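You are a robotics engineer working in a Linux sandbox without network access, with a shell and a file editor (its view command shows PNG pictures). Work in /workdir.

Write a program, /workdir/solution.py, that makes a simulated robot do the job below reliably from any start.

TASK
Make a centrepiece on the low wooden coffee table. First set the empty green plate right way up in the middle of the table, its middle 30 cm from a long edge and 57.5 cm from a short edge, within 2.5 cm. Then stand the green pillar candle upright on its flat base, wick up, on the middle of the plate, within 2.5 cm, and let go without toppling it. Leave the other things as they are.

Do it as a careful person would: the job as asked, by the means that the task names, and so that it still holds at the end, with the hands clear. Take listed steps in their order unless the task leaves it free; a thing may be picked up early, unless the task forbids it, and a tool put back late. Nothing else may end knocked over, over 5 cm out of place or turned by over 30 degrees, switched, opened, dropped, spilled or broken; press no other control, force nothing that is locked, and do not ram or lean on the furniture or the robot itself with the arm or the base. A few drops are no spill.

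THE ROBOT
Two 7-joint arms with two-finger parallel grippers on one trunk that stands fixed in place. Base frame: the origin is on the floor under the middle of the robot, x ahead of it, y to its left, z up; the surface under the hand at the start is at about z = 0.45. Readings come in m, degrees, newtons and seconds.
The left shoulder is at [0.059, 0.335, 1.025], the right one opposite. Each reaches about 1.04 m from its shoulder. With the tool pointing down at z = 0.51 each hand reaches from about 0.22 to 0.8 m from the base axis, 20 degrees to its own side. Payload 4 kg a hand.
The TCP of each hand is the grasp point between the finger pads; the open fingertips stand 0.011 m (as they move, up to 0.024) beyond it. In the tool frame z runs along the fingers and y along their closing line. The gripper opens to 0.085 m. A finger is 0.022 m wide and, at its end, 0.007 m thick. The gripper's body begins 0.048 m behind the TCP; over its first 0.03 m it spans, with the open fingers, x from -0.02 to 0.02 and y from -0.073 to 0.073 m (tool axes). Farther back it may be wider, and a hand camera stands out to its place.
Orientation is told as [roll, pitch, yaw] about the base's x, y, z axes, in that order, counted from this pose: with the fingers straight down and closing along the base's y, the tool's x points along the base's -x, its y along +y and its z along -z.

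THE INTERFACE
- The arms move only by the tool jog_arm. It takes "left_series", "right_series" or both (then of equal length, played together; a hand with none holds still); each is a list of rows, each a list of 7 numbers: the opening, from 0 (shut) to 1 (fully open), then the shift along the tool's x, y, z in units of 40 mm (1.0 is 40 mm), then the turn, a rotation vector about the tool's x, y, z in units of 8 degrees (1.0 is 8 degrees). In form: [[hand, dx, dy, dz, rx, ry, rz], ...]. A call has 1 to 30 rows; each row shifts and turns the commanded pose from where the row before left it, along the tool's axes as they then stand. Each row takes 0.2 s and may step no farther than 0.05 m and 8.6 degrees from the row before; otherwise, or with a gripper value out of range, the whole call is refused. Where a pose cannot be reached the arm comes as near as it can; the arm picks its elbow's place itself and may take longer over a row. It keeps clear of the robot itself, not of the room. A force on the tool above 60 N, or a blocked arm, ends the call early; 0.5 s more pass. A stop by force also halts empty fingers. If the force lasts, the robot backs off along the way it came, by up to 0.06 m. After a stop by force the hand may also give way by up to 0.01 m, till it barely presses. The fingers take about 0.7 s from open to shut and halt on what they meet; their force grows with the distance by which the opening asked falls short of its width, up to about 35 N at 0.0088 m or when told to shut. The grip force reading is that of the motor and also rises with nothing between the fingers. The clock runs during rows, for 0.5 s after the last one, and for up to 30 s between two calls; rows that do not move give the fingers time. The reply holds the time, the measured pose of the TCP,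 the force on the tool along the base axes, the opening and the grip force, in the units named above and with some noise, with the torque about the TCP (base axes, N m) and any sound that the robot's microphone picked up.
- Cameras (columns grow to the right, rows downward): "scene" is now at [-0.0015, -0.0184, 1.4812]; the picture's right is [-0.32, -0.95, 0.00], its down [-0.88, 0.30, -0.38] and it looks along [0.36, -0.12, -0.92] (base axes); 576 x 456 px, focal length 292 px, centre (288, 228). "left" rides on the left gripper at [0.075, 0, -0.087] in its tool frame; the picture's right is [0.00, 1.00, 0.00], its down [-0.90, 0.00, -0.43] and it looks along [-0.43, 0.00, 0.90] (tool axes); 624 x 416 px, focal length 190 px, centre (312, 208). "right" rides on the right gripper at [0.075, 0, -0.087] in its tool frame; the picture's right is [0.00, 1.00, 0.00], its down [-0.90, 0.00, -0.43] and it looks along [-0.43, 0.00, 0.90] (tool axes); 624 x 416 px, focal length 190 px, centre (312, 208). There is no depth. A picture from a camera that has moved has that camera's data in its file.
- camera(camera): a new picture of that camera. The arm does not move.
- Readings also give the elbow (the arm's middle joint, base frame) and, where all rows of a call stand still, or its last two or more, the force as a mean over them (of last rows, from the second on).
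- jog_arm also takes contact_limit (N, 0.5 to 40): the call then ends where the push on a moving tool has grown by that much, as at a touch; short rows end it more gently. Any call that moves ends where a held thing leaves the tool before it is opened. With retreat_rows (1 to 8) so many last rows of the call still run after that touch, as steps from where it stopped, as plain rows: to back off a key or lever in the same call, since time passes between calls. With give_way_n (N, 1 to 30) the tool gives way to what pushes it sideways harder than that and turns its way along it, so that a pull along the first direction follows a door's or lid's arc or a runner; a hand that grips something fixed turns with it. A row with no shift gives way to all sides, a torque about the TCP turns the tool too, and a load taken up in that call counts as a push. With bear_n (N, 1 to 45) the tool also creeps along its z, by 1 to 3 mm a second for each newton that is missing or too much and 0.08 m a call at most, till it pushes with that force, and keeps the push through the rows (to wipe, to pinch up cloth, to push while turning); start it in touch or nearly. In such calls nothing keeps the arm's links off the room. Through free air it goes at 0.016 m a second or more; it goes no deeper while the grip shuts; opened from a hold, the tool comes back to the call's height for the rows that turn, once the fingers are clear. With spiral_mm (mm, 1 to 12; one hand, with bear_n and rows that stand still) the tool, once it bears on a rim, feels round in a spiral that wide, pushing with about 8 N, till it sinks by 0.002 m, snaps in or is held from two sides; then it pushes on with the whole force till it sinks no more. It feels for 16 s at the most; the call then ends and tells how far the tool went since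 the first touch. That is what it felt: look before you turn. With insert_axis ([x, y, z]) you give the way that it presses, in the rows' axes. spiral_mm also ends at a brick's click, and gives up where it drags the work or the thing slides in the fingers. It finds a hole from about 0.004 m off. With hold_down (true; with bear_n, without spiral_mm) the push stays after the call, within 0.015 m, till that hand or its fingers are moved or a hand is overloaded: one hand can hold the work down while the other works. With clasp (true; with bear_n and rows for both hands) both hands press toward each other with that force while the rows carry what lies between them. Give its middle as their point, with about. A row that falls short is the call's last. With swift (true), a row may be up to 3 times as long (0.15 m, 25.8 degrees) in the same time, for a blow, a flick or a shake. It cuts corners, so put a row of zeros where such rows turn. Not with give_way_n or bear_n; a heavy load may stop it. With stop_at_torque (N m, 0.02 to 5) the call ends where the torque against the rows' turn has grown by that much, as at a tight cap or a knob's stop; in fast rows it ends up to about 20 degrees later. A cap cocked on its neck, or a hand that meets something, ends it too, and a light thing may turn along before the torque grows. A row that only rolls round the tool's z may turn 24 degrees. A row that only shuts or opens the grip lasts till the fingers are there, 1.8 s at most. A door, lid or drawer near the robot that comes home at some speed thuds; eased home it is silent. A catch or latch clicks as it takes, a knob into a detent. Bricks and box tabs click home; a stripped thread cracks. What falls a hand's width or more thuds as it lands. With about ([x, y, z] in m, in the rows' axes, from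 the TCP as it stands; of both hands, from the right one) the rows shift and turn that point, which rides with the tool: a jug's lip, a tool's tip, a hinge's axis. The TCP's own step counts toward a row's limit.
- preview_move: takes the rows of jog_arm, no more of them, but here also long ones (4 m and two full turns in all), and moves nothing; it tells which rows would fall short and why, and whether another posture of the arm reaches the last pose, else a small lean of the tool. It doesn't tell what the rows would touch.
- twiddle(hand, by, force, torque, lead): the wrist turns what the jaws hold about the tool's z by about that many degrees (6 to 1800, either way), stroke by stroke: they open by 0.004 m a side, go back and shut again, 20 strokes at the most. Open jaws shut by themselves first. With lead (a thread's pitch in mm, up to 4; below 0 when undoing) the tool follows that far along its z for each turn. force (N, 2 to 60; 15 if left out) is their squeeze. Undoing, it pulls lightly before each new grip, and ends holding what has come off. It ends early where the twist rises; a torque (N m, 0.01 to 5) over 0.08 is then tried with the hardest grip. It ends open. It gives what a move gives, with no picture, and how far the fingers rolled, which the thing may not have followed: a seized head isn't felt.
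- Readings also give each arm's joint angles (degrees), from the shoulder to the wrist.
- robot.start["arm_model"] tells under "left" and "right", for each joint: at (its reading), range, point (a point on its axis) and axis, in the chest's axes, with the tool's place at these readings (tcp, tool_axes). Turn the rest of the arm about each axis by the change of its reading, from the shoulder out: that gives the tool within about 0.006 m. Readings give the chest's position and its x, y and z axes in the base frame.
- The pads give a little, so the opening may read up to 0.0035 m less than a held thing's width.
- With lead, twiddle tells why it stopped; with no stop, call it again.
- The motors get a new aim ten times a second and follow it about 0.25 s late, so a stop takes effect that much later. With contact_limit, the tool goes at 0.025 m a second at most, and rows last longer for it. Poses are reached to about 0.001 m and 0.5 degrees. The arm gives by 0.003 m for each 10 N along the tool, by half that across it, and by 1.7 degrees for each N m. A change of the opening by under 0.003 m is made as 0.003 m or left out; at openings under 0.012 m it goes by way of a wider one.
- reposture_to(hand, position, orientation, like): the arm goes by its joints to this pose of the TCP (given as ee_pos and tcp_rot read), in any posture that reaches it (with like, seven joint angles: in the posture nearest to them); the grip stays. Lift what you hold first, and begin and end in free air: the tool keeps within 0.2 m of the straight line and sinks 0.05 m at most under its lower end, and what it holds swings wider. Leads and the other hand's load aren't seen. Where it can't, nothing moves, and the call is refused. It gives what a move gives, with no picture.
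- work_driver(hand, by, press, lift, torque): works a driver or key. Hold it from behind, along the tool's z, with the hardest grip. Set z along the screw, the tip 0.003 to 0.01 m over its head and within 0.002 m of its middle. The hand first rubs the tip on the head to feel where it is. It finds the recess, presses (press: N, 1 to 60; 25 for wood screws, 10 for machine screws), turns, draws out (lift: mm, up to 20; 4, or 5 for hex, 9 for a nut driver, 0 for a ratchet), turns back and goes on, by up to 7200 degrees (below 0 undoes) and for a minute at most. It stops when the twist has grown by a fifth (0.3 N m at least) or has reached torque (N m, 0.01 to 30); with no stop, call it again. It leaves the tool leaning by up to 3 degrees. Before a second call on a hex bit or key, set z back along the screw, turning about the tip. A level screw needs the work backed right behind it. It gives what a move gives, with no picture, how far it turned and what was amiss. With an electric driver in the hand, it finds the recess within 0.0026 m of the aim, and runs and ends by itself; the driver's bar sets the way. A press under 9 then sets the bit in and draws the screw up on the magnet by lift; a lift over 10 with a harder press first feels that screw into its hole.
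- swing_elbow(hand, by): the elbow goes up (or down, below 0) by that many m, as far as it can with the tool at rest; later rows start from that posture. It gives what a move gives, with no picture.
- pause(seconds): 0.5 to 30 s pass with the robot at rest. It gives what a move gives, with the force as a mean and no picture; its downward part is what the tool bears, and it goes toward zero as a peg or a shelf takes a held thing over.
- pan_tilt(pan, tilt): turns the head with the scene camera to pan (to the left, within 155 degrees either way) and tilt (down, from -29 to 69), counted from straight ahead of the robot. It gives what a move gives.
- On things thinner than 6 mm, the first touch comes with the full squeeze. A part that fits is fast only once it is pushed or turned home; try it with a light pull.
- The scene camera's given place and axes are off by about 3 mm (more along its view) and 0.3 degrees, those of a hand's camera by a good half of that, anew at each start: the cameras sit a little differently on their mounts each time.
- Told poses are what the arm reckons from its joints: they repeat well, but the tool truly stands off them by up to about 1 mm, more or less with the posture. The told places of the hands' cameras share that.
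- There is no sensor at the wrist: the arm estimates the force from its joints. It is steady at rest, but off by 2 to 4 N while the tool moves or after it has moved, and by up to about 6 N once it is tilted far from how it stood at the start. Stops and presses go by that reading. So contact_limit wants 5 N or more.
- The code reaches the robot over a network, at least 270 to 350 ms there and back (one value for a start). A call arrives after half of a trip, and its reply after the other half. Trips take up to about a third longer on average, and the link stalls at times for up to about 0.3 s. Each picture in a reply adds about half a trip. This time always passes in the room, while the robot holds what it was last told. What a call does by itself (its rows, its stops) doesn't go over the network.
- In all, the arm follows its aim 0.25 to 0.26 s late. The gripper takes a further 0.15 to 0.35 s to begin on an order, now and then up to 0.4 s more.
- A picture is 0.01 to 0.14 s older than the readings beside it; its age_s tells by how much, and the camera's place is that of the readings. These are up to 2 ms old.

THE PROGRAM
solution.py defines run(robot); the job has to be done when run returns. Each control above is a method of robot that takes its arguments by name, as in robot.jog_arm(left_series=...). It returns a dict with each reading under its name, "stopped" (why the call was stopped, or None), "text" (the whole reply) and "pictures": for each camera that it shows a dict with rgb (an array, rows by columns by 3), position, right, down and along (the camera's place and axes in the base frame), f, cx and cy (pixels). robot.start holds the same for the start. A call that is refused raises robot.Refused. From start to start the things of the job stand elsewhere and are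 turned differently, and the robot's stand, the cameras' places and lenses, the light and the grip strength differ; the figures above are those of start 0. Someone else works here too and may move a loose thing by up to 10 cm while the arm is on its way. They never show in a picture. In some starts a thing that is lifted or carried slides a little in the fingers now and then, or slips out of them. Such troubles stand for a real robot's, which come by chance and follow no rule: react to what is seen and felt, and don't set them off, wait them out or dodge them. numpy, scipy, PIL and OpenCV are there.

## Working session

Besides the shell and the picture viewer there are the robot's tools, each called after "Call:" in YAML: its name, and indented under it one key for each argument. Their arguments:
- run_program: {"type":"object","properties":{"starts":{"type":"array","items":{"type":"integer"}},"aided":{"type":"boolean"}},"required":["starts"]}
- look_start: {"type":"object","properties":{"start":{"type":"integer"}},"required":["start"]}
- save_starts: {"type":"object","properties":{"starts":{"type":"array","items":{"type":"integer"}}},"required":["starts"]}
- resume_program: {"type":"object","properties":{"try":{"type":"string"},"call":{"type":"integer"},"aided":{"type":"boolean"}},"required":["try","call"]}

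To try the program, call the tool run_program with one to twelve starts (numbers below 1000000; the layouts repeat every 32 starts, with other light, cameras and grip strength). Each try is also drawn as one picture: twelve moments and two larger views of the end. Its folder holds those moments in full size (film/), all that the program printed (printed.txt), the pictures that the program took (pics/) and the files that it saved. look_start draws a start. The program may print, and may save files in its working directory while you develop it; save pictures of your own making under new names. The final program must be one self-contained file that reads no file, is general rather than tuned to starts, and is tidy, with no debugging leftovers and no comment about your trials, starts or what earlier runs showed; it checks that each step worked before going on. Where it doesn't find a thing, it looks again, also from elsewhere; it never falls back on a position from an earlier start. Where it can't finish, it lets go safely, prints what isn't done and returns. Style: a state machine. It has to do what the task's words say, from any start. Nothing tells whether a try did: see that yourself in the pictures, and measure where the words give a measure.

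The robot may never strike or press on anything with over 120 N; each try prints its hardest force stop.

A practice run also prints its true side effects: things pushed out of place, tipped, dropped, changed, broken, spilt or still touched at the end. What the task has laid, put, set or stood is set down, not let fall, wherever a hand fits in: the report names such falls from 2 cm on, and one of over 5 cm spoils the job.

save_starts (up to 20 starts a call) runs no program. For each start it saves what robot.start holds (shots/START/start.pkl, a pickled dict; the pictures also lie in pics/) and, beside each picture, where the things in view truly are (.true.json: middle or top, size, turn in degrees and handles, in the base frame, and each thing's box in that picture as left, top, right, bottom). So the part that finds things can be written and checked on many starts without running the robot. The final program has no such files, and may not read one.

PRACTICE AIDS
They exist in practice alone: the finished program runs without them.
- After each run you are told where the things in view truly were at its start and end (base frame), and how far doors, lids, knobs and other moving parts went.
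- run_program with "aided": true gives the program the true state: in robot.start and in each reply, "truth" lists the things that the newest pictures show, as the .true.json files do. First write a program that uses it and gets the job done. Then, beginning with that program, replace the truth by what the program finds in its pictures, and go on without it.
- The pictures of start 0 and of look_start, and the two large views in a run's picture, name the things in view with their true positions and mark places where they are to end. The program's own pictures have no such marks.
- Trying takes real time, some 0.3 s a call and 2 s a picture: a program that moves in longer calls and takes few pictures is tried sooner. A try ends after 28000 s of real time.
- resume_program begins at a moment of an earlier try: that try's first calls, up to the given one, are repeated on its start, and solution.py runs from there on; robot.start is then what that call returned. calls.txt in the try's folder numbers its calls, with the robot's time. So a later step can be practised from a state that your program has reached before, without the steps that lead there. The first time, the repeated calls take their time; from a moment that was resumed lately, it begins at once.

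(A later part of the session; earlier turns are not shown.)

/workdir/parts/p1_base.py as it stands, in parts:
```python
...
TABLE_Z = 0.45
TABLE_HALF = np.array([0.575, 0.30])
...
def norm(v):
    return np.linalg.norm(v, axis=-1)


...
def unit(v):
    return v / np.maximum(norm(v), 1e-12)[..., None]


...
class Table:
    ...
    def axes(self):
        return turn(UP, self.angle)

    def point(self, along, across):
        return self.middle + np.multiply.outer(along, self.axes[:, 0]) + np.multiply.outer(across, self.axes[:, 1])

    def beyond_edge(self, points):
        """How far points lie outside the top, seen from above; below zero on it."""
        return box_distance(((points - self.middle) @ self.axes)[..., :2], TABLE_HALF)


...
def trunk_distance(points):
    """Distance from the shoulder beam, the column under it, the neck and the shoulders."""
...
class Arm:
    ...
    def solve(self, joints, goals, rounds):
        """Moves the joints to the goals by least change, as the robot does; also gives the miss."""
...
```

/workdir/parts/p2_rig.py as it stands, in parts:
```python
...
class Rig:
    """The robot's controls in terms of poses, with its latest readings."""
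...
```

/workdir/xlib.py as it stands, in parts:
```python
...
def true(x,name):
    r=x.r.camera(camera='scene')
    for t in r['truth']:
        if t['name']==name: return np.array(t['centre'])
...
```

```bash
cd /workdir; cat parts/p2_rig.py; cat collect.py; cat summ.py tile.py crop.py
```

```text
# ---------------------------------------------------------------- the robot

class Setback(Exception):
    """A step did not work as planned; the hand lets go safely and the table is surveyed anew."""


class Rig:
    """The robot's controls in terms of poses, with its latest readings."""
    STILL = [0.0] * 6

    def __init__(self, robot):
        self.robot, self.readings = robot, robot.start
        chest = make_pose(np.array(robot.start["chest position"]), np.array(robot.start["chest axes"]).T)
        self.arms = {hand: Arm(robot.start["arm_model"][hand], chest) for hand in HANDS}
        self.opening = {hand: min(1.0, self.gap(hand) / FULL_GAP) for hand in HANDS}

    def pose(self, hand):
        axes = Rotation.from_euler("xyz", self.readings[hand + "_tcp_rot"], degrees=True).as_matrix()
        return make_pose(np.array(self.readings[hand + "_ee_pos"]), axes @ TOOL_DOWN)

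    def joints(self, hand):
        return np.radians(self.readings[hand + "_joint angles"])

    def gap(self, hand):
        return self.readings[hand + "_finger_gap"]

    def balls(self, hand):
        return self.arms[hand].balls(self.joints(hand), self.gap(hand))

    def view(self, camera, picture=None):
        if picture is None:
            picture = self.robot.camera(camera=camera)["pictures"][camera]
        return View(picture, *map(np.concatenate, zip(*map(self.balls, HANDS))))

    def views(self):
        return [self.view(camera) for camera in ("scene",) + HANDS]

    def face(self, point):
        """Turns the head to a point."""
        ray = point - self.robot.start["pictures"]["scene"]["position"]
        tilt = np.degrees(np.arctan2(-ray[2], norm(ray[:2])))
        self.readings = self.robot.pan_tilt(pan=float(np.degrees(np.arctan2(ray[1], ray[0]))), tilt=float(min(tilt, 65)))

    def rows(self, hand, poses, shift_step, turn_step):
        rows, at = [], self.pose(hand)
        for goal in poses:
            shift, rotation = pose_step(at, goal)
            for pose in poses_between(at, goal, int(max(norm(shift) / shift_step, norm(rotation) / turn_step)) + 1):
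                shift, rotation = pose_step(at, pose)
                rows.append([self.opening[hand]] + (shift / 0.04).tolist() + (rotation / 8).tolist())
                at = pose
        return rows

    def move(self, hand, poses, speed=0.2, turn_speed=40, **options):
        """Takes the tool through poses (m/s, degrees/s); gives why it was stopped, or None."""
        rows = self.rows(hand, poses, speed * 0.2, turn_speed * 0.2)
        for first in range(0, len(rows), 30):
            self.readings = self.robot.jog_arm(**{hand + "_series": rows[first:first + 30]}, **options)
            if self.readings["stopped"]:
                return self.readings["stopped"]
            if "out of reach" in self.readings["text"] and first + 30 < len(rows):
                return "out of reach"
        return None

    def move_both(self, poses):
        """Takes both tools at once to their poses, or as near as they come."""
        series = {hand: self.rows(hand, [poses[hand]], 0.045, 8) for hand in HANDS}
        length = min(30, max(map(len, series.values())))
        self.readings = self.robot.jog_arm(**{
            hand + "_series": (rows + [[self.opening[hand]] + self.STILL] * length)[:length]
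            for hand, rows in series.items()})

    def is_at(self, hand, pose, distance=0.006, degrees=4):
        shift, rotation = pose_step(self.pose(hand), pose)
        return norm(shift) < distance and norm(rotation) < degrees

    def go(self, hand, poses, **options):
        """A move that has to arrive."""
        stopped = self.move(hand, poses, **options)
        if not self.is_at(hand, poses[-1]):
            raise Setback(f"the {hand} hand did not arrive ({stopped or 'out of reach'})")

    def can_follow(self, hand, poses):
        """Asks the robot whether the tool can pass through these poses from where it is."""
        poses = poses[np.unique(np.linspace(0, len(poses) - 1, 30).round().astype(int))]
        try:
            reply = self.robot.preview_move(**{hand + "_series": self.rows(hand, poses, np.inf, np.inf)})
        except self.robot.Refused:
            return False
        return "fall short" not in reply["text"]

    def set_gap(self, hand, gap, stages=1):
        """Opens or shuts the fingers, in stages where it has to be gentle."""
        gaps = np.linspace(self.gap(hand), gap, stages + 1)[1:]
        rows = [[float(np.clip(each / FULL_GAP, 0, 1))] + self.STILL for each in gaps]
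        self.opening[hand] = rows[-1][0]
        self.readings = self.robot.jog_arm(**{hand + "_series": rows + rows[-1:]})

    def swing(self, hand, joints):
        """Takes the arm to a posture along the straight line between the joint angles."""
        start = self.joints(hand)
        change = np.degrees(np.abs(joints - start).max())
        if change < 4:
            return
        for each in np.linspace(start, joints, int(change / 60) + 2)[1:]:
            pose = self.arms[hand].forward(each)[0]
            angles = Rotation.from_matrix(pose[:3, :3] @ TOOL_DOWN).as_euler("xyz", degrees=True)
            try:
                self.readings = self.robot.reposture_to(hand=hand, position=pose[:3, 3].tolist(),
                                                        orientation=angles.tolist(), like=np.degrees(each).tolist())
            except self.robot.Refused as refusal:
                raise Setback(f"the {hand} arm cannot change its posture ({refusal})") from None
            if self.readings["stopped"]:
                raise Setback(f"the {hand} arm was stopped ({self.readings['stopped']})")


import pickle
class View:
    def __init__(s,p,c,r): s.raw=(p,c,r)
def outlook(hand, spot, table):
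    side = 1 if hand == "left" else -1
    eye = np.array([spot[0], side * spot[1], 0.98])
    along, across, _ = table.axes.T
    target = table.point(0.6 * dot(eye - table.middle, along), 0.15 * dot(eye - table.middle, across))
    axes = axes_about(unit(target - eye), across * np.sign(dot(across, [1, -0.2 * side, 0])))
    return make_pose(eye - axes @ CAMERA_IN_TOOL, axes)
def run(robot):
    rig=Rig(robot); out={'start':[rig.view(c,p).raw for c,p in robot.start['pictures'].items()],'survey':[]}
    truth={t['name']:t for t in robot.start['truth']}
    mid=np.array(truth['coffee table top']['top'])
    rig.face(mid); mid=Table(mid,truth['coffee table top']['yaw']+90)
    home,inner,front=(0.55,0.45),(0.56,0.10),(0.76,0.36)
    def snap(c):
        r=robot.camera(camera=c); out['survey'].append(rig.view(c,r['pictures'][c]).raw)
        for t in r['truth']: truth[t['name']]=t
    for h in HANDS:
        q,e=rig.arms[h].solve(np.radians([[0,30,0,90,0,55,0]]),outlook(h,home,mid),20); rig.swing(h,q[0])
        if robot.start['left_ee_pos'][0]<0: print(h,np.degrees(q).round(),e,rig.readings['time_s'])
    for spots in ((inner,front),(front,inner),(home,home)):
        rig.move_both({h:outlook(h,s,mid) for h,s in zip(HANDS,spots)})
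        for h in HANDS: snap(h)
        if 'out of reach' in rig.readings['text']: print(rig.readings['text'])
    print(rig.readings['time_s'],[rig.readings[h+'_joint angles'] for h in HANDS])
    snap('scene'); out['truth']=truth; out['model']=robot.start['arm_model']; out['readings']={k:v for k,v in rig.readings.items() if k!='pictures'}
    pickle.dump(out,open('survey.pkl','wb'))
import pickle,json,glob,os
for s in sorted(int(x) for x in os.listdir('shots')):
    d=pickle.load(open(f'shots/{s}/start.pkl','rb'))
    th={}
    for f in glob.glob(f'shots/{s}/pics/*.true.json'):
        for t in json.load(open(f))['things']:
            if 'size' in t or t['name'] not in th: th[t['name']]=t
    print(s,'L',d['left_ee_pos'],'R',d['right_ee_pos'],d['head pan, tilt'])
    for n,t in sorted(th.items()): print('    ',n,t.get('centre',t.get('top')),t.get('size'),t.get('yaw'),t.get('tilt'))
import sys,cv2,numpy as np
out=sys.argv[1]; nc=int(sys.argv[2]); sc=float(sys.argv[3]); fs=sys.argv[4:]
ims=[cv2.imread(f) for f in fs]
H=max(i.shape[0] for i in ims);W=max(i.shape[1] for i in ims)
T=[]
for f,i in zip(fs,ims):
    i=cv2.copyMakeBorder(i,0,H-i.shape[0],0,W-i.shape[1],0); i=cv2.resize(i,None,fx=sc,fy=sc,interpolation=cv2.INTER_AREA if sc<1 else cv2.INTER_CUBIC)
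    cv2.putText(i,f.split('/')[-1][:-4],(4,16),0,0.55,(0,255,255),1); T.append(i)
while len(T)%nc: T.append(T[0]*0)
cv2.imwrite(out,np.vstack([np.hstack(T[k:k+nc]) for k in range(0,len(T),nc)]))
import sys,cv2,numpy as np
out=sys.argv[1]; nc=int(sys.argv[2]); T=[]
for a in sys.argv[3:]:
    f,cx,cy,w=a.split(','); im=cv2.imread(f); w=int(w)
    c=cv2.getRectSubPix(im,(w,w*3//4),(float(cx),float(cy))); T.append(cv2.resize(c,(600,450),interpolation=cv2.INTER_CUBIC))
while len(T)%nc: T.append(T[0]*0)
cv2.imwrite(out,np.vstack([np.hstack(T[k:k+nc]) for k in range(0,len(T),nc)]))
```

```bash
cd /workdir; ls runs runs/015_start1 runs/015_start1/pics; python summ.py | head -60; cat shots/0/pics/000_scene.true.json | head -c 2500
```

```text
runs:
004_start0
005_start0
006_start0
007_start0
008_start3
009_start0
010_start0
011_start0
012_start3
013_start21
013_start6
014_start21
014_start6
015_start1
015_start12
015_start15
015_start17
015_start20
015_start24
015_start29
015_start38
015_start43
015_start53
015_start7
015_start9

runs/015_start1:
calls.txt
film
film.png
pics
printed.txt
solution.py
survey.pkl

runs/015_start1/pics:
000_left.json
000_left.png
000_right.json
000_right.png
000_scene.json
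000_scene.png
011_left.json
011_left.png
012_right.json
012_right.png
014_left.json
014_left.png
016_right.json
016_right.png
018_left.json
018_left.png
019_right.json
019_right.png
021_scene.json
021_scene.png
0 L [0.5888, 0.2156, 0.906] R [0.585, -0.4033, 0.9046] [-18.7, 67.5]
     coffee table top [0.477, -0.159, 0.45] [0.54, 1.09] -45.0 None
     pillar candle [0.538, -0.183, 0.483] [0.066, 0.066, 0.12] -46.0 90
     side plate [0.525, 0.03, 0.461] [0.19, 0.19, 0.022] -46.0 0
1 L [0.4588, 0.0308, 0.906] R [0.5708, -0.4897, 0.923] [-19.0, 66.6]
     coffee table top [0.548, -0.159, 0.45] [0.54, 1.09] -45.0 None
     lever nutcracker lever [0.247, -0.431, 0.62] None None None
     pillar candle [0.616, -0.191, 0.496] [0.066, 0.066, 0.12] -46.0 99
     side plate [0.59, -0.224, 0.461] [0.19, 0.19, 0.022] -44.0 0
2 L [0.5179, 0.1662, 1.0008] R [0.4819, -0.2524, 1.0009] [-26.0, 68.8]
     coffee table top [0.548, -0.159, 0.45] [0.54, 1.09] -45.0 None
     pillar candle [0.758, -0.033, 0.483] [0.066, 0.066, 0.12] -46.0 90
     side plate [0.562, -0.032, 0.461] [0.19, 0.19, 0.022] 123.0 0
3 L [0.5271, 0.1336, 0.9441] R [0.5391, -0.3206, 0.9622] [-24.3, 68.8]
     coffee table top [0.513, -0.124, 0.45] [0.54, 1.09] -45.0 None
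     pillar candle [0.605, -0.111, 0.483] [0.066, 0.066, 0.12] -46.0 90
     side plate [0.378, -0.032, 0.461] [0.19, 0.19, 0.022] 92.0 0
4 L [0.5778, 0.2944, 0.9379] R [0.5563, -0.2296, 0.9434] [-16.8, 63.3]
     coffee table top [0.583, -0.124, 0.45] [0.54, 1.09] -45.0 None
     pillar candle [0.675, -0.111, 0.483] [0.066, 0.066, 0.12] -46.0 90
     side plate [0.604, 0.079, 0.461] [0.19, 0.19, 0.022] 129.0 0
6 L [0.5909, 0.2098, 0.8944] R [0.5915, -0.3477, 0.9013] [-21.6, 67.3]
     coffee table top [0.513, -0.124, 0.45] [0.54, 1.09] -45.0 None
     pillar candle [0.73, -0.028, 0.482] [0.066, 0.066, 0.12] -38.0 90
     side plate [0.658, -0.048, 0.495] [0.19, 0.19, 0.022] 93.0 158
7 L [0.5671, 0.2677, 0.9562] R [0.5179, -0.1642, 1.0014] [-8.0, 62.8]
     coffee table top [0.7, -0.175, 0.45] [0.54, 1.09] 0.0 None
     pillar candle [0.76, 0.089, 0.483] [0.066, 0.066, 0.12] -1.0 90
     side plate [0.554, 0.11, 0.461] [0.19, 0.19, 0.022] 156.0 0
8 L [0.5687, 0.2638, 0.8959] R [0.5842, -0.2297, 0.9178] [-19.3, 65.0]
     coffee table top [0.513, -0.124, 0.45] [0.54, 1.09] -45.0 None
     pillar candle [0.659, -0.061, 0.483] [0.066, 0.066, 0.12] -46.0 90
     side plate [0.697, 0.191, 0.461] [0.19, 0.19, 0.022] -66.0 0
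9 L [0.5576, 0.2874, 0.9786] R [0.5902, -0.232, 0.9516] [-20.0, 68.8]
     coffee table top [0.513, -0.124, 0.45] [0.54, 1.09] -45.0 None
     pillar candle [0.785, -0.005, 0.483] [0.066, 0.066, 0.12] -23.0 90
     side plate [0.64, 0.025, 0.461] [0.19, 0.19, 0.022] -27.0 0
10 L [0.6041, 0.4486, 0.9081] R [0.5279, -0.1301, 0.8979] [-20.0, 68.5]
     coffee table top [0.513, -0.124, 0.45] [0.54, 1.09] -45.0 None
     pillar candle [0.729, 0.009, 0.483] [0.066, 0.066, 0.12] -46.0 90
     side plate [0.718, 0.241, 0.461] [0.19, 0.19, 0.022] 111.0 0
11 L [0.5885, 0.2517, 0.9392] R [0.5654, -0.271, 0.9652] [-11.3, 60.6]
     coffee table top [0.775, 0.1, 0.45] [0.54, 1.09] 90.0 None
     pillar candle [0.577, 0.065, 0.483] [0.066, 0.066, 0.12] 89.0 90
     side plate [0.726, -0.091, 0.461] [0.19, 0.19, 0.022] 73.0 0
12 L [0.5302, 0.1192, 0.9465] R [0.5085, -0.3672, 0.9885] [-22.9, 67.3]
     coffee table top [0.513, -0.124, 0.45] [0.54, 1.09] -45.0 None
     pillar candle [0.612, -0.126, 0.497] [0.066, 0.066, 0.12] -49.0 100
     side plate [0.572, -0.154, 0.461] [0.19, 0.19, 0.022] -170.0 0
13 L [0.5109, 0.1853, 1.0009] R [0.5454, -0.3089, 0.9277] [-20.0, 68.8]
     coffee table top [0.477, -0.159, 0.45] [0.54, 1.09] -45.0 None
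     pillar candle [0.601, -0.003, 0.483] [0.066, 0.066, 0.12] -46.0 90
     side plate [0.41, 0.004, 0.461] [0.19, 0.19, 0.022] 143.0 0
14 L [0.4771, 0.2603, 1.0003] R [0.5673, -0.1619, 0.9287] [-23.1, 68.7]
     coffee table top [0.513, -0.194, 0.45] [0.54, 1.09] -45.0 None
     pillar candle [0.725, -0.066, 0.483] [0.066, 0.066, 0.12] -46.0 90
     side plate [0.723, 0.217, 0.461] [0.19, 0.19, 0.022] -112.0 0
15 L [0.5488, 0.2374, 0.922] R [0.5688, -0.2645, 0.9481] [-2.7, 51.7]
     coffee table top [0.65, -0.125, 0.45] [0.54, 1.09] 0.0 None
     lever nutcracker lever [0.629, -0.53, 0.62] None None None
{"time_s": 0.0, "things": [{"name": "side plate", "centre": [0.525, 0.03, 0.461], "size": [0.19, 0.19, 0.022], "yaw": -46.0, "tilt": 0, "foot_top_z": [0.45, 0.472], "box": [209, 191, 259, 235]}, {"name": "coffee table top", "top": [0.477, -0.159, 0.45], "size": [0.54, 1.09], "yaw": -45.0}, {"name": "pillar candle", "centre": [0.538, -0.183, 0.483], "size": [0.066, 0.066, 0.12], "yaw": -46.0, "tilt": 90, "foot_top_z": [0.437, 0.529], "box": [268, 179, 303, 206]}]}Exception ignored on flushing sys.stdout:
BrokenPipeError: [Errno 32] Broken pipe
```

View /workdir/start0/pics/000_scene.png

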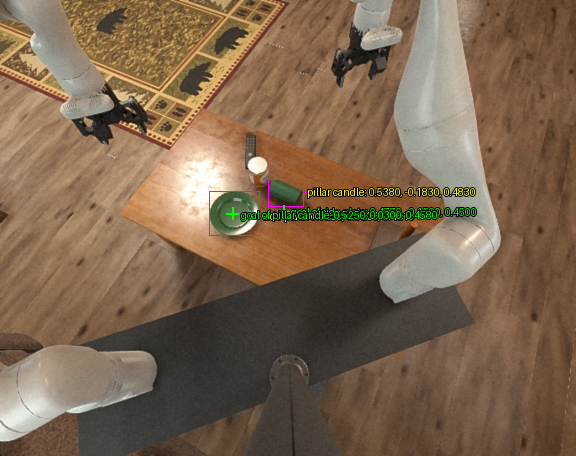

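```bash
cd /workdir; python tile.py v/t.png 3 1.0 runs/015_start1/pics/0{11,12,14,16,18,19,21}_*.png runs/015_start1/pics/000_left.png runs/015_start1/pics/000_right.png; python - <<'E'
import pickle
d=pickle.load(open('runs/015_start1/survey.pkl','rb'))
for k,v in d['truth'].items(): print(v)
for p,c,r in d['survey']: print({k:v for k,v in p.items() if k!='rgb'})
E
```

```text
{'name': 'side plate', 'centre': [0.59, -0.224, 0.461], 'size': [0.19, 0.19, 0.022], 'yaw': -44.0, 'tilt': 0, 'foot_top_z': [0.45, 0.472]}
{'name': 'coffee table top', 'top': [0.548, -0.159, 0.45], 'size': [0.54, 1.09], 'yaw': -45.0}
{'name': 'pillar candle', 'centre': [0.616, -0.191, 0.496], 'size': [0.066, 0.066, 0.12], 'yaw': -46.0, 'tilt': 99, 'foot_top_z': [0.447, 0.545]}
{'name': 'lever nutcracker lever', 'centre': [0.247, -0.431, 0.62], 'handles': [[0.257, -0.44, 0.704]], 'moves': 'turns', 'axis': [0.71, 0.71, 0.0], 'pivot': [0.23, -0.414, 0.501], 'now': 0.0, 'shut_open': [0.0, 75.0]}
{'name': 'food can', 'centre': [0.724, -0.096, 0.504], 'size': [0.074, 0.074, 0.108], 'yaw': -45.0, 'tilt': 0, 'foot_top_z': [0.45, 0.558]}
{'position': array([0.5589, 0.1998, 0.9826]), 'right': array([-0.6908, -0.6976,  0.1904]), 'down': array([-0.6968,  0.7125,  0.0825]), 'along': array([-0.1932, -0.0756, -0.9782]), 'f': 190.0, 'cx': 312.0, 'cy': 208.0, 'age_s': 0.033}
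{'position': array([ 0.7492, -0.3657,  0.9798]), 'right': array([-0.709 , -0.7052, -0.0013]), 'down': array([-0.4521,  0.4531,  0.7683]), 'along': array([-0.5414,  0.5453, -0.6401]), 'f': 190.0, 'cx': 312.0, 'cy': 208.0, 'age_s': 0.048}
{'position': array([0.7614, 0.3599, 0.9803]), 'right': array([-0.6607, -0.6581,  0.361 ]), 'down': array([-0.6667,  0.7355,  0.1206]), 'along': array([-0.3449, -0.1611, -0.9248]), 'f': 190.0, 'cx': 312.0, 'cy': 208.0, 'age_s': 0.026}
{'position': array([ 0.5619, -0.1016,  0.9797]), 'right': array([-0.7126, -0.7007,  0.0366]), 'down': array([-0.6379,  0.6687,  0.3821]), 'along': array([-0.2922,  0.2489, -0.9234]), 'f': 190.0, 'cx': 312.0, 'cy': 208.0, 'age_s': 0.047}
{'position': array([0.5502, 0.4519, 0.9803]), 'right': array([-0.6759, -0.6706,  0.3058]), 'down': array([-0.7268,  0.6751, -0.1259]), 'along': array([-0.1221, -0.3074, -0.9437]), 'f': 190.0, 'cx': 312.0, 'cy': 208.0, 'age_s': 0.031}
{'position': array([ 0.5508, -0.4504,  0.9801]), 'right': array([-0.6996, -0.6974, -0.156 ]), 'down': array([-0.5859,  0.435 ,  0.6838]), 'along': array([-0.409 ,  0.5697, -0.7129]), 'f': 190.0, 'cx': 312.0, 'cy': 208.0, 'age_s': 0.048}
{'position': array([ 0.0071, -0.0161,  1.4878]), 'right': array([-0.2473, -0.9689,  0.    ]), 'down': array([-0.8499,  0.217 , -0.4801]), 'along': array([ 0.4652, -0.1187, -0.8772]), 'f': 262.5, 'cx': 288.0, 'cy': 228.0, 'age_s': 0.025}
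```

View /workdir/v/t.png

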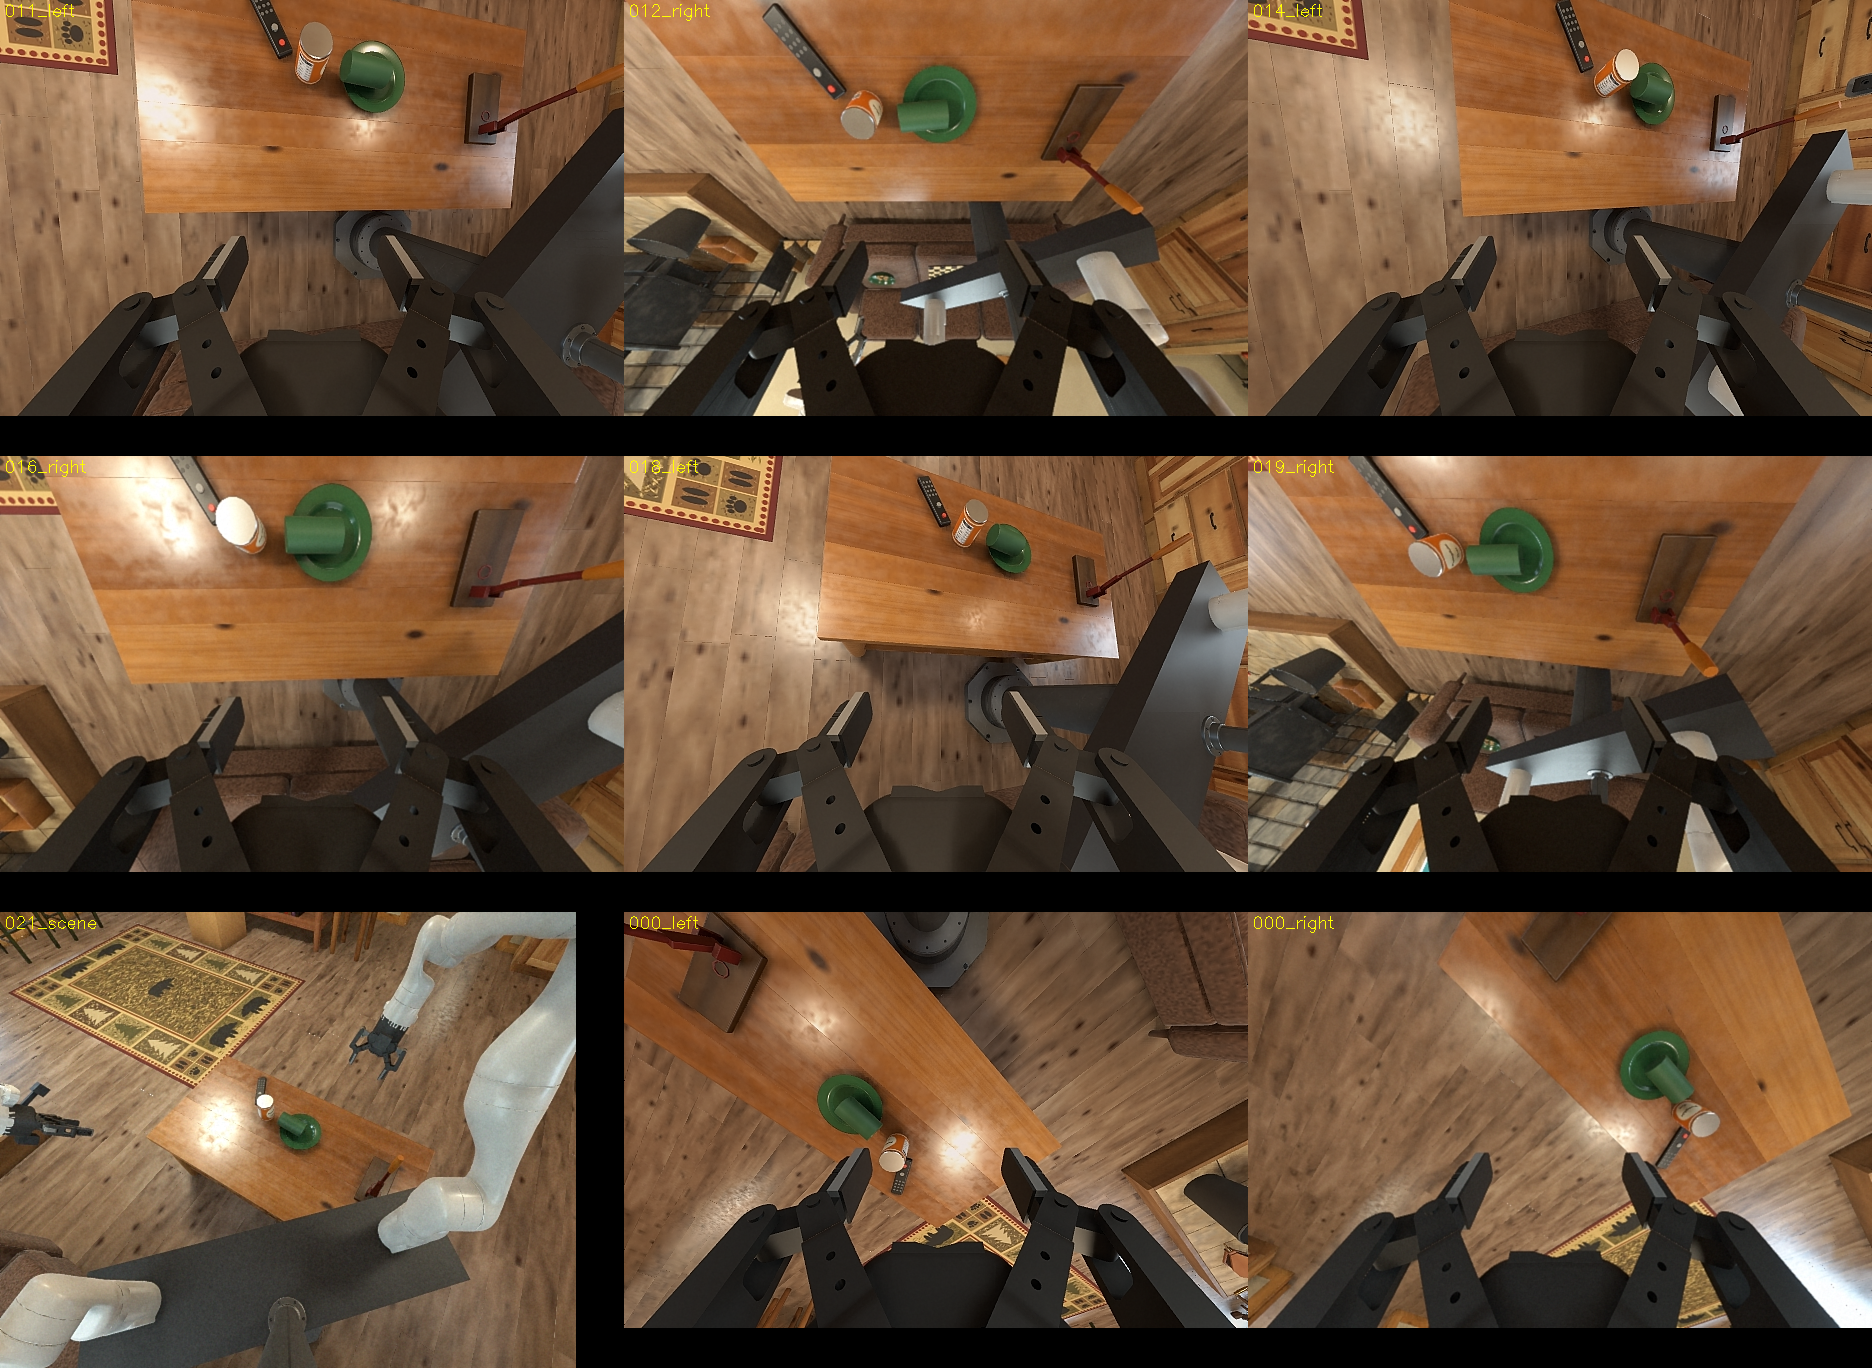

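```bash
cd /workdir; cat > build.sh <<'E'
#!/bin/sh
cd /workdir; cat parts/p*.py > ${1:-solution.py}
E
chmod +x build.sh; python - <<'E'
import pickle,numpy as np,cv2,glob
T=[]
for s in (1,38,53,7,24,43):
    d=pickle.load(open(f'runs/015_start{s}/survey.pkl','rb'))
    row=[]
    for i in (0,1,6):
        p=d['survey'][i][0]; im=cv2.GaussianBlur(p['rgb'].astype(np.float32),(0,0),0.8)
        R,G,B=im.transpose(2,0,1)
        g=(G-R)/(G+R+10); o=(R-B)/(R+B+10)
        out=np.zeros((456,624,3),np.uint8); h,w=g.shape
        out[:h,:w,1]=np.clip(g/0.3,0,1)*255; out[:h,:w,2]=np.clip(o/0.9,0,1)*255; out[:h,:w,0]=np.clip((o-0.55)/0.2,0,1)*255
        row.append(cv2.resize(out,None,fx=.5,fy=.5,interpolation=cv2.INTER_AREA))
        row.append(cv2.resize(cv2.copyMakeBorder(p['rgb'][...,::-1],0,456-h,0,624-w,0),None,fx=.5,fy=.5,interpolation=cv2.INTER_AREA))
    T.append(np.hstack(row))
cv2.imwrite('v/t.png',np.vstack(T))
E
```

```text
(no output)
```

View /workdir/v/t.png

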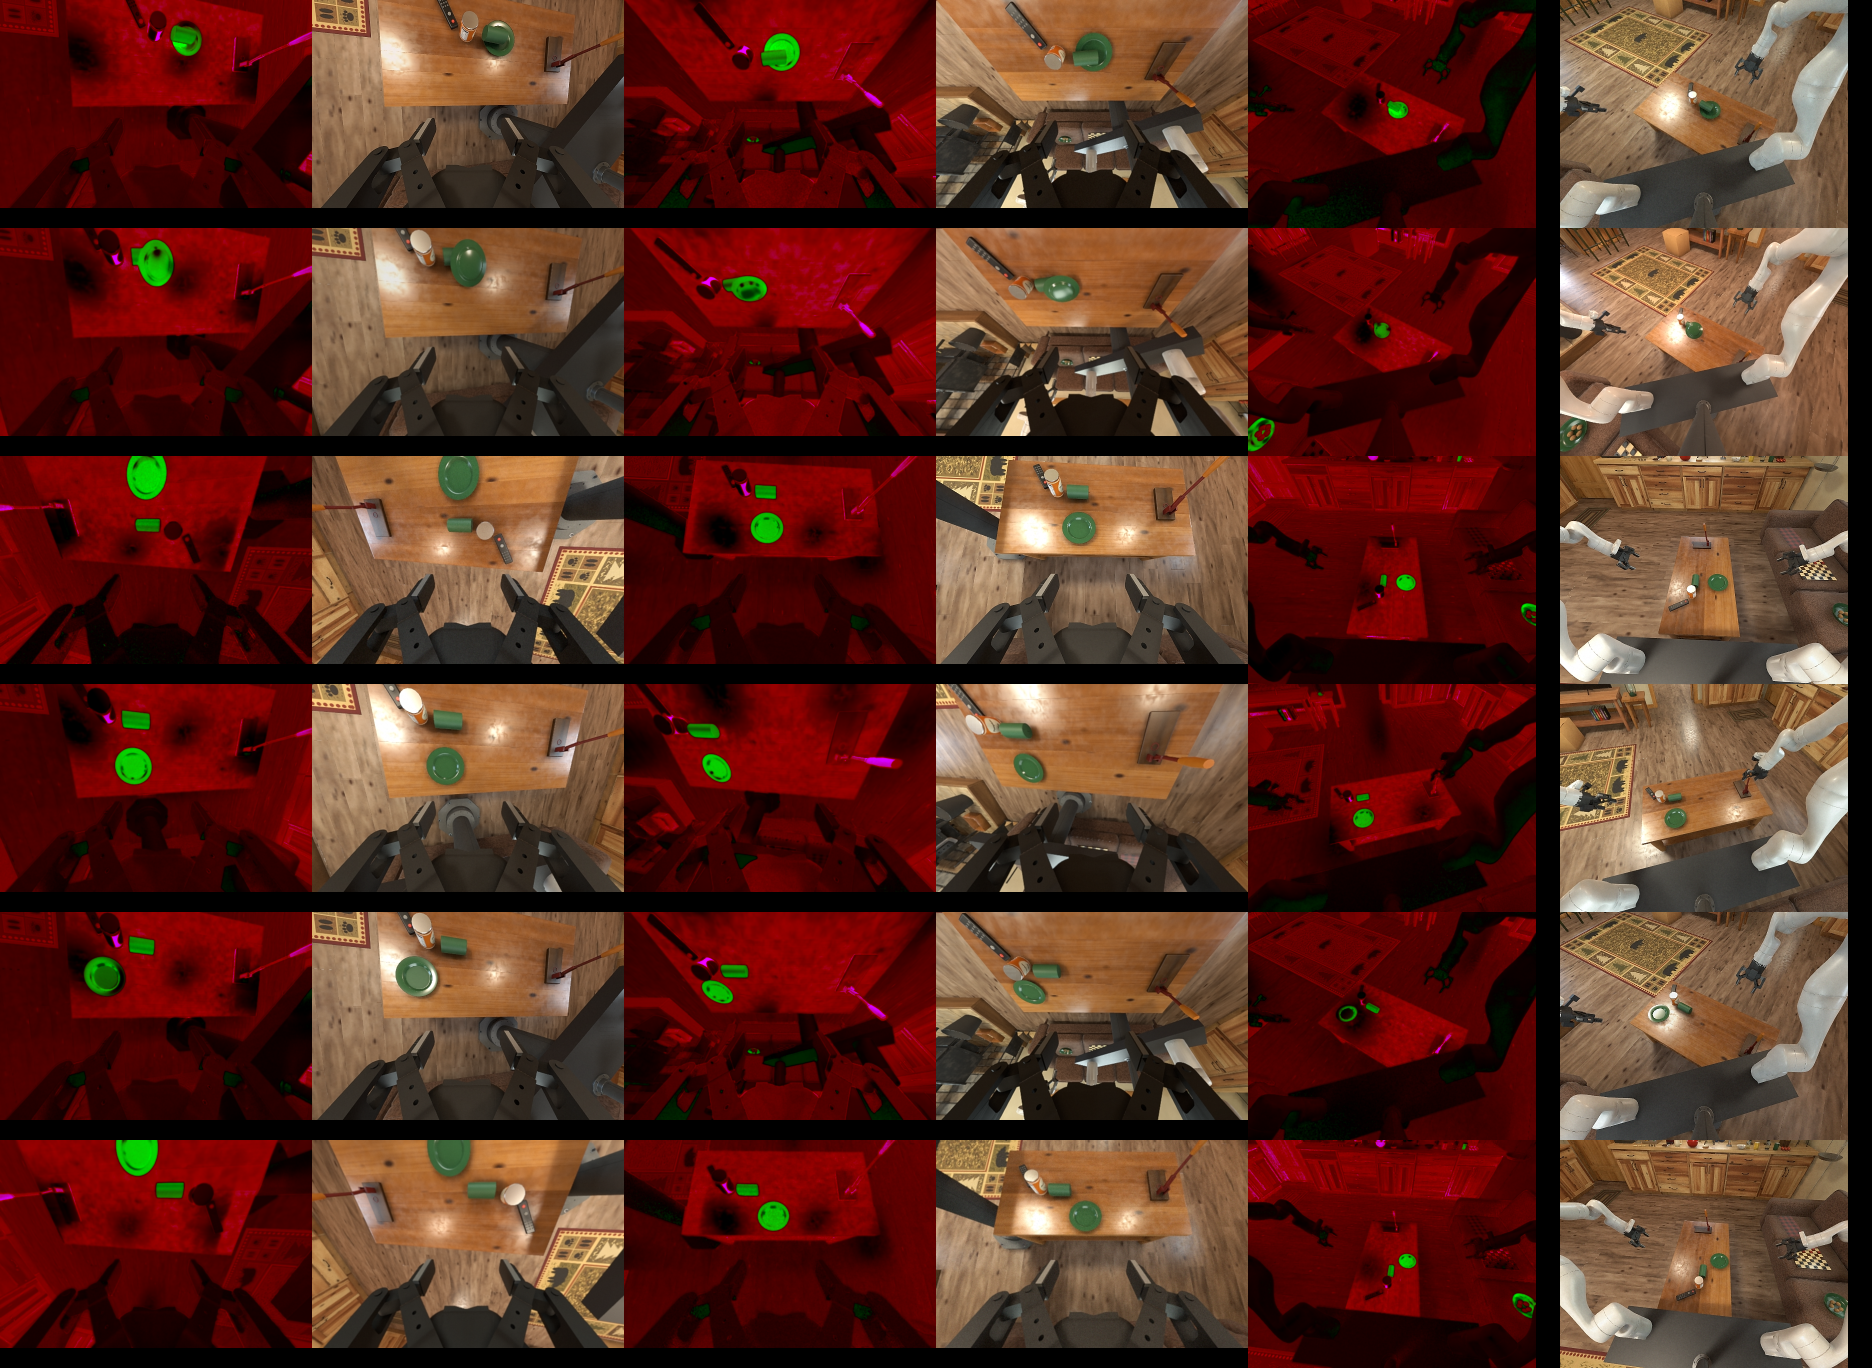

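```bash
cd /workdir; cat > parts/p3_view.py <<'E'


# ---------------------------------------------------------------- pictures

class View:
    """A picture with its camera, and with the parts of it that the robot itself covers."""

    def __init__(self, picture, ball_centres, ball_radii):
        self.eye = np.array(picture["position"], float)
        self.axes = np.column_stack([picture[key] for key in ("right", "down", "along")])
        self.focal, self.centre = picture["f"], np.array([picture["cx"], picture["cy"]]) - 0.5
        self.rgb = cv2.GaussianBlur(picture["rgb"].astype(np.float32), (0, 0), 0.6)
        red, green, blue = cv2.split(self.rgb)
        self.green = (green - np.maximum(red, blue)) / (green + np.maximum(red, blue) + 12)
        self.warmth = (red - blue) / (red + blue + 12)
        self.clear = self._clear_of_robot(ball_centres - self.eye, ball_radii)

    def _clear_of_robot(self, centres, radii):
        height, width = self.green.shape
        rays = self.rays(np.dstack(np.meshgrid(np.arange(0, width, 4), np.arange(0, height, 4))) + 1.5)
        apart = norm(centres) > radii + 0.005
        covered = (rays @ centres[apart].T > np.sqrt(norm(centres[apart]) ** 2 - (radii[apart] + 0.002) ** 2)).any(axis=-1)
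        for level in (0.63, 0.68, 0.74, 0.82, 0.9, 1.0):
            if level < self.eye[2]:
                covered |= trunk_distance(self.on_level(rays, level)) < 0.01
        return cv2.resize((~covered).astype(np.float32), (width, height))

    def rays(self, pixels):
        flat = (pixels - self.centre) / self.focal
        return unit(flat @ self.axes[:, :2].T + self.axes[:, 2])

    def on_level(self, rays, z):
        """Where rays come down to a height; far away for those that never do."""
        return self.eye + rays * ((z - self.eye[2]) / np.minimum(rays[..., 2:], -1e-3))

    def project(self, points):
        local = (points - self.eye) @ self.axes
        return self.centre + self.focal * local[..., :2] / np.maximum(local[..., 2:], 1e-3)

    @staticmethod
    def read(image, pixels):
        """An image's values at pixels; zero outside it."""
        rows = np.clip(pixels, -9, 9999).reshape(-1, pixels.shape[-2], 2).astype(np.float32)
        return cv2.remap(image, rows, None, cv2.INTER_LINEAR).reshape(pixels.shape[:-1] + image.shape[2:])

    def sees(self, pixels):
        return self.read(self.clear, pixels) > 0.9


def median_seen(values, seen):
    """The median over the first axis of the values that were seen; nan where none was."""
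    ordered = np.sort(np.where(seen, values, np.nan), axis=0)
    count = seen.sum(axis=0, keepdims=True)
    return (np.take_along_axis(ordered, (count - 1) // 2, 0) + np.take_along_axis(ordered, count // 2, 0))[0] / 2


def peak_offsets(strength, steps):
    """For each row, where along the steps it peaks, to a fraction of a step, and how high."""
    rows, at = np.arange(len(strength)), strength[:, 1:-1].argmax(axis=1) + 1
    before, peak, after = strength[rows, at - 1], strength[rows, at], strength[rows, at + 1]
    between = np.clip(0.5 * (after - before) / np.maximum(2 * peak - before - after, 1e-9), -1, 1)
    return steps[at] + between * (steps[1] - steps[0]), peak


def robust_step(slopes, misses, weights, scale, stiffness):
    """The change of parameters that best cancels the misses, heeding large ones less."""
    step = np.zeros(slopes.shape[1])
    for widen in (4, 2, 1, 1):
        heed = weights / (1 + ((misses - slopes @ step) / (widen * scale)) ** 2) ** 2
        step = np.linalg.solve(slopes.T @ (heed[:, None] * slopes) + np.diag(stiffness), slopes.T @ (heed * misses))
    return step


def find_table(views):
    """The table top: the rectangle of its size that is warmer in colour than what lies around it."""
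    cell, reach = 0.02, 80
    steps = np.arange(-reach, reach + 1) * cell
    origin = np.array([0.6, 0.0, TABLE_Z])
    ground = origin + np.dstack(np.meshgrid(steps, steps, [0.0], indexing="ij"))
    pixels = [view.project(ground) for view in views]
    seen = np.array([view.sees(at) for view, at in zip(views, pixels)])
    warmth = np.array([view.read((2 * view.rgb[..., 0] - view.rgb[..., 2]) / np.percentile(view.rgb[..., 0], 80), at)
                       for view, at in zip(views, pixels)])
    warmth = median_seen(warmth, seen)
    level = np.nanpercentile(warmth[reach // 2:-reach // 2, reach // 2:-reach // 2], 72)
    wood = np.nan_to_num(np.clip((warmth - level) / 0.2, -1, 1)).astype(np.float32)
    best = (-np.inf, None)
    for angle in range(-90, 90, 3):
        beyond = Table(origin, angle).beyond_edge(ground[reach // 2:-reach // 2, reach // 2:-reach // 2])
        pattern = np.select([beyond < -0.1, beyond < 0, beyond < 0.1], [0.5, 1.0, -1.0]).astype(np.float32)
        fit = cv2.matchTemplate(wood, pattern, cv2.TM_CCORR) / np.abs(pattern).sum()
        at = np.unravel_index(fit.argmax(), fit.shape)
        if fit[at] > best[0]:
            best = (fit[at], Table(ground[at[0] + reach // 2, at[1] + reach // 2], angle))
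    return fit_table_edges(views, best[1])


def fit_table_edges(views, table):
    """Moves the rectangle onto the edges in the pictures; None if they do not bear it out."""
    sides = np.array([[1.0, 0.0], [-1.0, 0.0], [0.0, 1.0], [0.0, -1.0]])
    side = np.repeat(np.arange(4), [12, 12, 22, 22])
    outward = sides[side]
    along = np.concatenate([np.linspace(-0.92, 0.92, count) for count in np.bincount(side)])
    spots = (outward + along[:, None] * np.abs(outward[:, ::-1])) * TABLE_HALF
    slopes = np.column_stack([outward, spots[:, 0] * outward[:, 1] - spots[:, 1] * outward[:, 0]])
    slopes = np.tile(slopes, (len(views), 1))
    for reach in (0.06, 0.03, 0.015, 0.015):
        steps = np.arange(-reach, reach + 1e-6, 0.0015)
        lines = (spots[:, None, None] + steps[:, None] * outward[:, None, None]
                 + np.linspace(-0.02, 0.02, 7)[:, None, None] * outward[:, None, None, ::-1])
        misses, weights = [], []
        for view in views:
            pixels = view.project(table.point(lines[..., 0], lines[..., 1]))
            red, _, blue = np.moveaxis(view.read(view.rgb, pixels).mean(axis=1), -1, 0)
            drop = -ndimage.gaussian_filter1d(np.log(np.maximum(2 * red - blue, 20)), 1.5, order=1, mode="nearest")
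            miss, peak = peak_offsets(drop, steps)
            misses.append(miss)
            weights.append(np.clip(peak / 0.04, 0, 1) * view.sees(pixels).all(axis=(1, 2)))
        misses, weights = np.concatenate(misses), np.concatenate(weights)
        step = robust_step(slopes, misses, weights, reach / 3, [0.01] * 3)
        table = Table(table.point(*step[:2]), table.angle + np.degrees(step[2]))
    support = np.bincount(np.tile(side, len(views)), weights * (np.abs(misses) < 0.005))
    DEBUG['table']=support
    return table if min(support[:2].sum(), support[2:].sum()) > 5 else None
DEBUG={}
E
cat > lab.py <<'E'
import pickle,glob,json,os,time,subprocess,numpy as np,cv2
src=''.join(open(f).read() for f in sorted(glob.glob('/workdir/parts/p*.py')))
open('/workdir/sol.py','w').write(src)
from sol import *
import sol
def truth_things(t):
    out={}
    for key,cls in (('side plate',Plate),('pillar candle',Candle)):
        if key in t:
            a=t[key]; out[cls.NAME]=(np.array(a['centre']),a['yaw'],a['tilt'])
    return out
def truth_table(t):
    a=t['coffee table top']; return Table(np.array(a['top']),a['yaw']+90)
def surveys():
    for f in sorted(glob.glob('/workdir/runs/*/survey.pkl')):
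        d=pickle.load(open(f,'rb')); yield f.split('/')[-2],d
class Fake:
    class Refused(Exception): pass
    def __init__(s,st): s.start=st
def shots():
    for s in sorted(int(x) for x in os.listdir('/workdir/shots')):
        d=pickle.load(open(f'/workdir/shots/{s}/start.pkl','rb')); th={}
        for f in glob.glob(f'/workdir/shots/{s}/pics/*.true.json'):
            for t in json.load(open(f))['things']:
                if 'size' in t or t['name'] not in th: th[t['name']]=t
        rig=Rig(Fake(d))
        yield s,[rig.view(c,p) for c,p in d['pictures'].items()],th,rig
E
cat > t_table.py <<'E'
from lab import *
def rep(n,vs,t):
    t0=time.time(); T=find_table(vs); dt=time.time()-t0
    if 'coffee table top' not in t: print(n,'no truth',T); return
    G=truth_table(t)
    print(n,None if T is None else (((T.middle-G.middle)@G.axes*1000).round(1)[:2],round((T.angle-G.angle+90)%180-90,2)),sol.DEBUG['table'].round(),round(dt,2))
for s,vs,t,rig in shots(): rep(s,vs,t)
for n,d in surveys(): rep(n,[View(*r) for r in d['survey']],d['truth'])
E
python t_table.py
```

```text
0 (array([-5.6,  1.3]), np.float64(-0.2)) [12.  0. 27. 29.] 0.12
1 (array([ 1.2, -0.2]), np.float64(-0.13)) [14.  3. 15. 18.] 0.14
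2 (array([223.7,   1.5]), np.float64(-0.26)) [ 1. 13. 43. 19.] 0.14
3 (array([ 2.6, -0.1]), np.float64(-0.01)) [13.  2. 38. 35.] 0.14
4 None [ 1.  2. 31. 26.] 0.14
6 None [ 1.  0. 35. 25.] 0.13
7 (array([-1. ,  1.1]), np.float64(-0.02)) [17. 17. 26. 60.] 0.13
8 None [ 2.  1. 37. 24.] 0.13
9 (array([ 0.5, -3.7]), np.float64(0.03)) [ 8.  0. 21. 22.] 0.13
10 (array([239.1,  -2.9]), np.float64(-0.13)) [ 5.  1. 28. 18.] 0.14
11 None [ 3.  0. 38. 54.] 0.11
12 None [ 1.  1. 42. 23.] 0.14
13 None [ 2.  1. 37. 21.] 0.15
14 (array([226.3,   4.4]), np.float64(0.04)) [ 1.  9. 37. 23.] 0.13
15 (array([-2. ,  0.1]), np.float64(-0.2)) [ 9. 12. 17. 45.] 0.13
16 None [ 2.  3. 38. 20.] 0.12
17 (array([1.7, 4.3]), np.float64(0.05)) [12.  0. 31. 25.] 0.14
18 (array([226.3,   0.8]), np.float64(-0.22)) [ 1. 11. 39. 26.] 0.15
19 (array([2.3, 2.9]), np.float64(-0.03)) [13.  1. 36. 32.] 0.15
20 (array([-0.4,  4. ]), np.float64(-0.04)) [11.  1. 33. 27.] 0.15
21 (array([-0.9, -0.8]), np.float64(0.04)) [ 4. 17. 25. 55.] 0.12
22 (array([-0.4,  2.4]), np.float64(0.02)) [13.  3. 34. 22.] 0.13
24 None [ 2.  1. 41. 29.] 0.13
25 None [ 1.  0. 35. 20.] 0.11
26 None [ 1.  1. 43. 22.] 0.14
27 (array([219.6,   0.7]), np.float64(-0.01)) [ 1.  8. 33. 25.] 0.13
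28 None [ 1.  1. 32. 23.] 0.13
29 None [ 2.  1. 36. 19.] 0.13
30 None [ 2.  1. 38. 29.] 0.12
32 None [ 1.  1. 36. 29.] 0.15
33 (array([-2.7,  1.5]), np.float64(-0.16)) [ 9.  1. 28. 29.] 0.13
38 None [ 1.  0. 24. 17.] 0.13
70 None [ 1.  1. 37. 21.] 0.13
013_start21 (array([-2.6, -0.8]), np.float64(-0.17)) [29.  9. 58. 99.] 0.18
013_start6 (array([224.4,   2.9]), np.float64(-0.29)) [ 1. 17. 84. 61.] 0.17
014_start21 (array([ 1.5, -2.2]), np.float64(0.06)) [ 0. 32. 60. 82.] 0.17
014_start6 (array([-0.9,  2.7]), np.float64(-0.08)) [ 13.  16. 123.  78.] 0.18
015_start1 (array([226.8,   3.3]), np.float64(-0.14)) [  8.  32. 107.  19.] 0.17
015_start12 (array([225.3,   2.3]), np.float64(0.1)) [  5.  21. 118.  22.] 0.18
015_start15 (array([1.3, 2.8]), np.float64(-0.11)) [ 29.  31.  11. 127.] 0.17
015_start17 (array([221.1,   1.1]), np.float64(-0.16)) [  7.  34. 106.  17.] 0.16
015_start20 (array([ 1.1, -0.4]), np.float64(0.05)) [ 45.  32. 113.  26.] 0.17
015_start24 (array([0.3, 3. ]), np.float64(-0.12)) [ 49.  29. 137.  41.] 0.17
015_start29 (array([224.5,   2.1]), np.float64(-0.13)) [  6.  32. 119.  28.] 0.16
015_start38 (array([221.8,   3.6]), np.float64(-0.07)) [  3.  30. 114.  24.] 0.16
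015_start43 (array([-49.9,  -1.3]), np.float64(0.24)) [ 5.  1. 72. 66.] 0.16
015_start53 (array([-2.6,  1.1]), np.float64(-0.03)) [68. 29. 84. 87.] 0.17
015_start7 (array([1. , 1.1]), np.float64(0.01)) [ 55.  32.  23. 148.] 0.18
015_start9 (array([222.8,  -0.8]), np.float64(-0.04)) [  6.  24. 107.  16.] 0.15
```

```bash
cd /workdir; cat > t2.py <<'E'
from lab import *
T=[]
sets=[(str(s),vs) for s,vs,t,rig in shots() if s in (2,4,11,12,7,0)]+[(n,[View(*r) for r in d['survey']]) for n,d in surveys() if n[-2:] in ('t1','43','38','t7')]
for n,views in sets:
    steps=np.arange(-100,101)*0.01; origin=np.array([.6,0,.45])
    ground = origin + np.dstack(np.meshgrid(steps, steps, [0.0], indexing="ij"))
    px=[v.project(ground) for v in views]; seen=np.array([v.sees(a) for v,a in zip(views,px)])
    rgb=median_seen(np.array([v.read(v.rgb,a) for v,a in zip(views,px)]),seen[...,None])
    w=median_seen(np.array([v.read(v.warmth,a) for v,a in zip(views,px)]),seen)
    w2=median_seen(np.array([v.read((2*v.rgb[...,0]-v.rgb[...,2])/np.percentile(v.rgb[...,0],80),a) for v,a in zip(views,px)]),seen)
    T.append(np.vstack([np.nan_to_num(rgb)[::-1,::-1,::-1].astype(np.uint8),cv2.applyColorMap(np.clip(np.nan_to_num(w)/.6*255,0,255).astype(np.uint8)[::-1,::-1],cv2.COLORMAP_JET),cv2.applyColorMap(np.clip(np.nan_to_num(w2)/2.4*255,0,255).astype(np.uint8)[::-1,::-1],cv2.COLORMAP_JET)]))
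cv2.imwrite('v/t.png',np.hstack(T))
E
python t2.py
```

```text
(no output)
```

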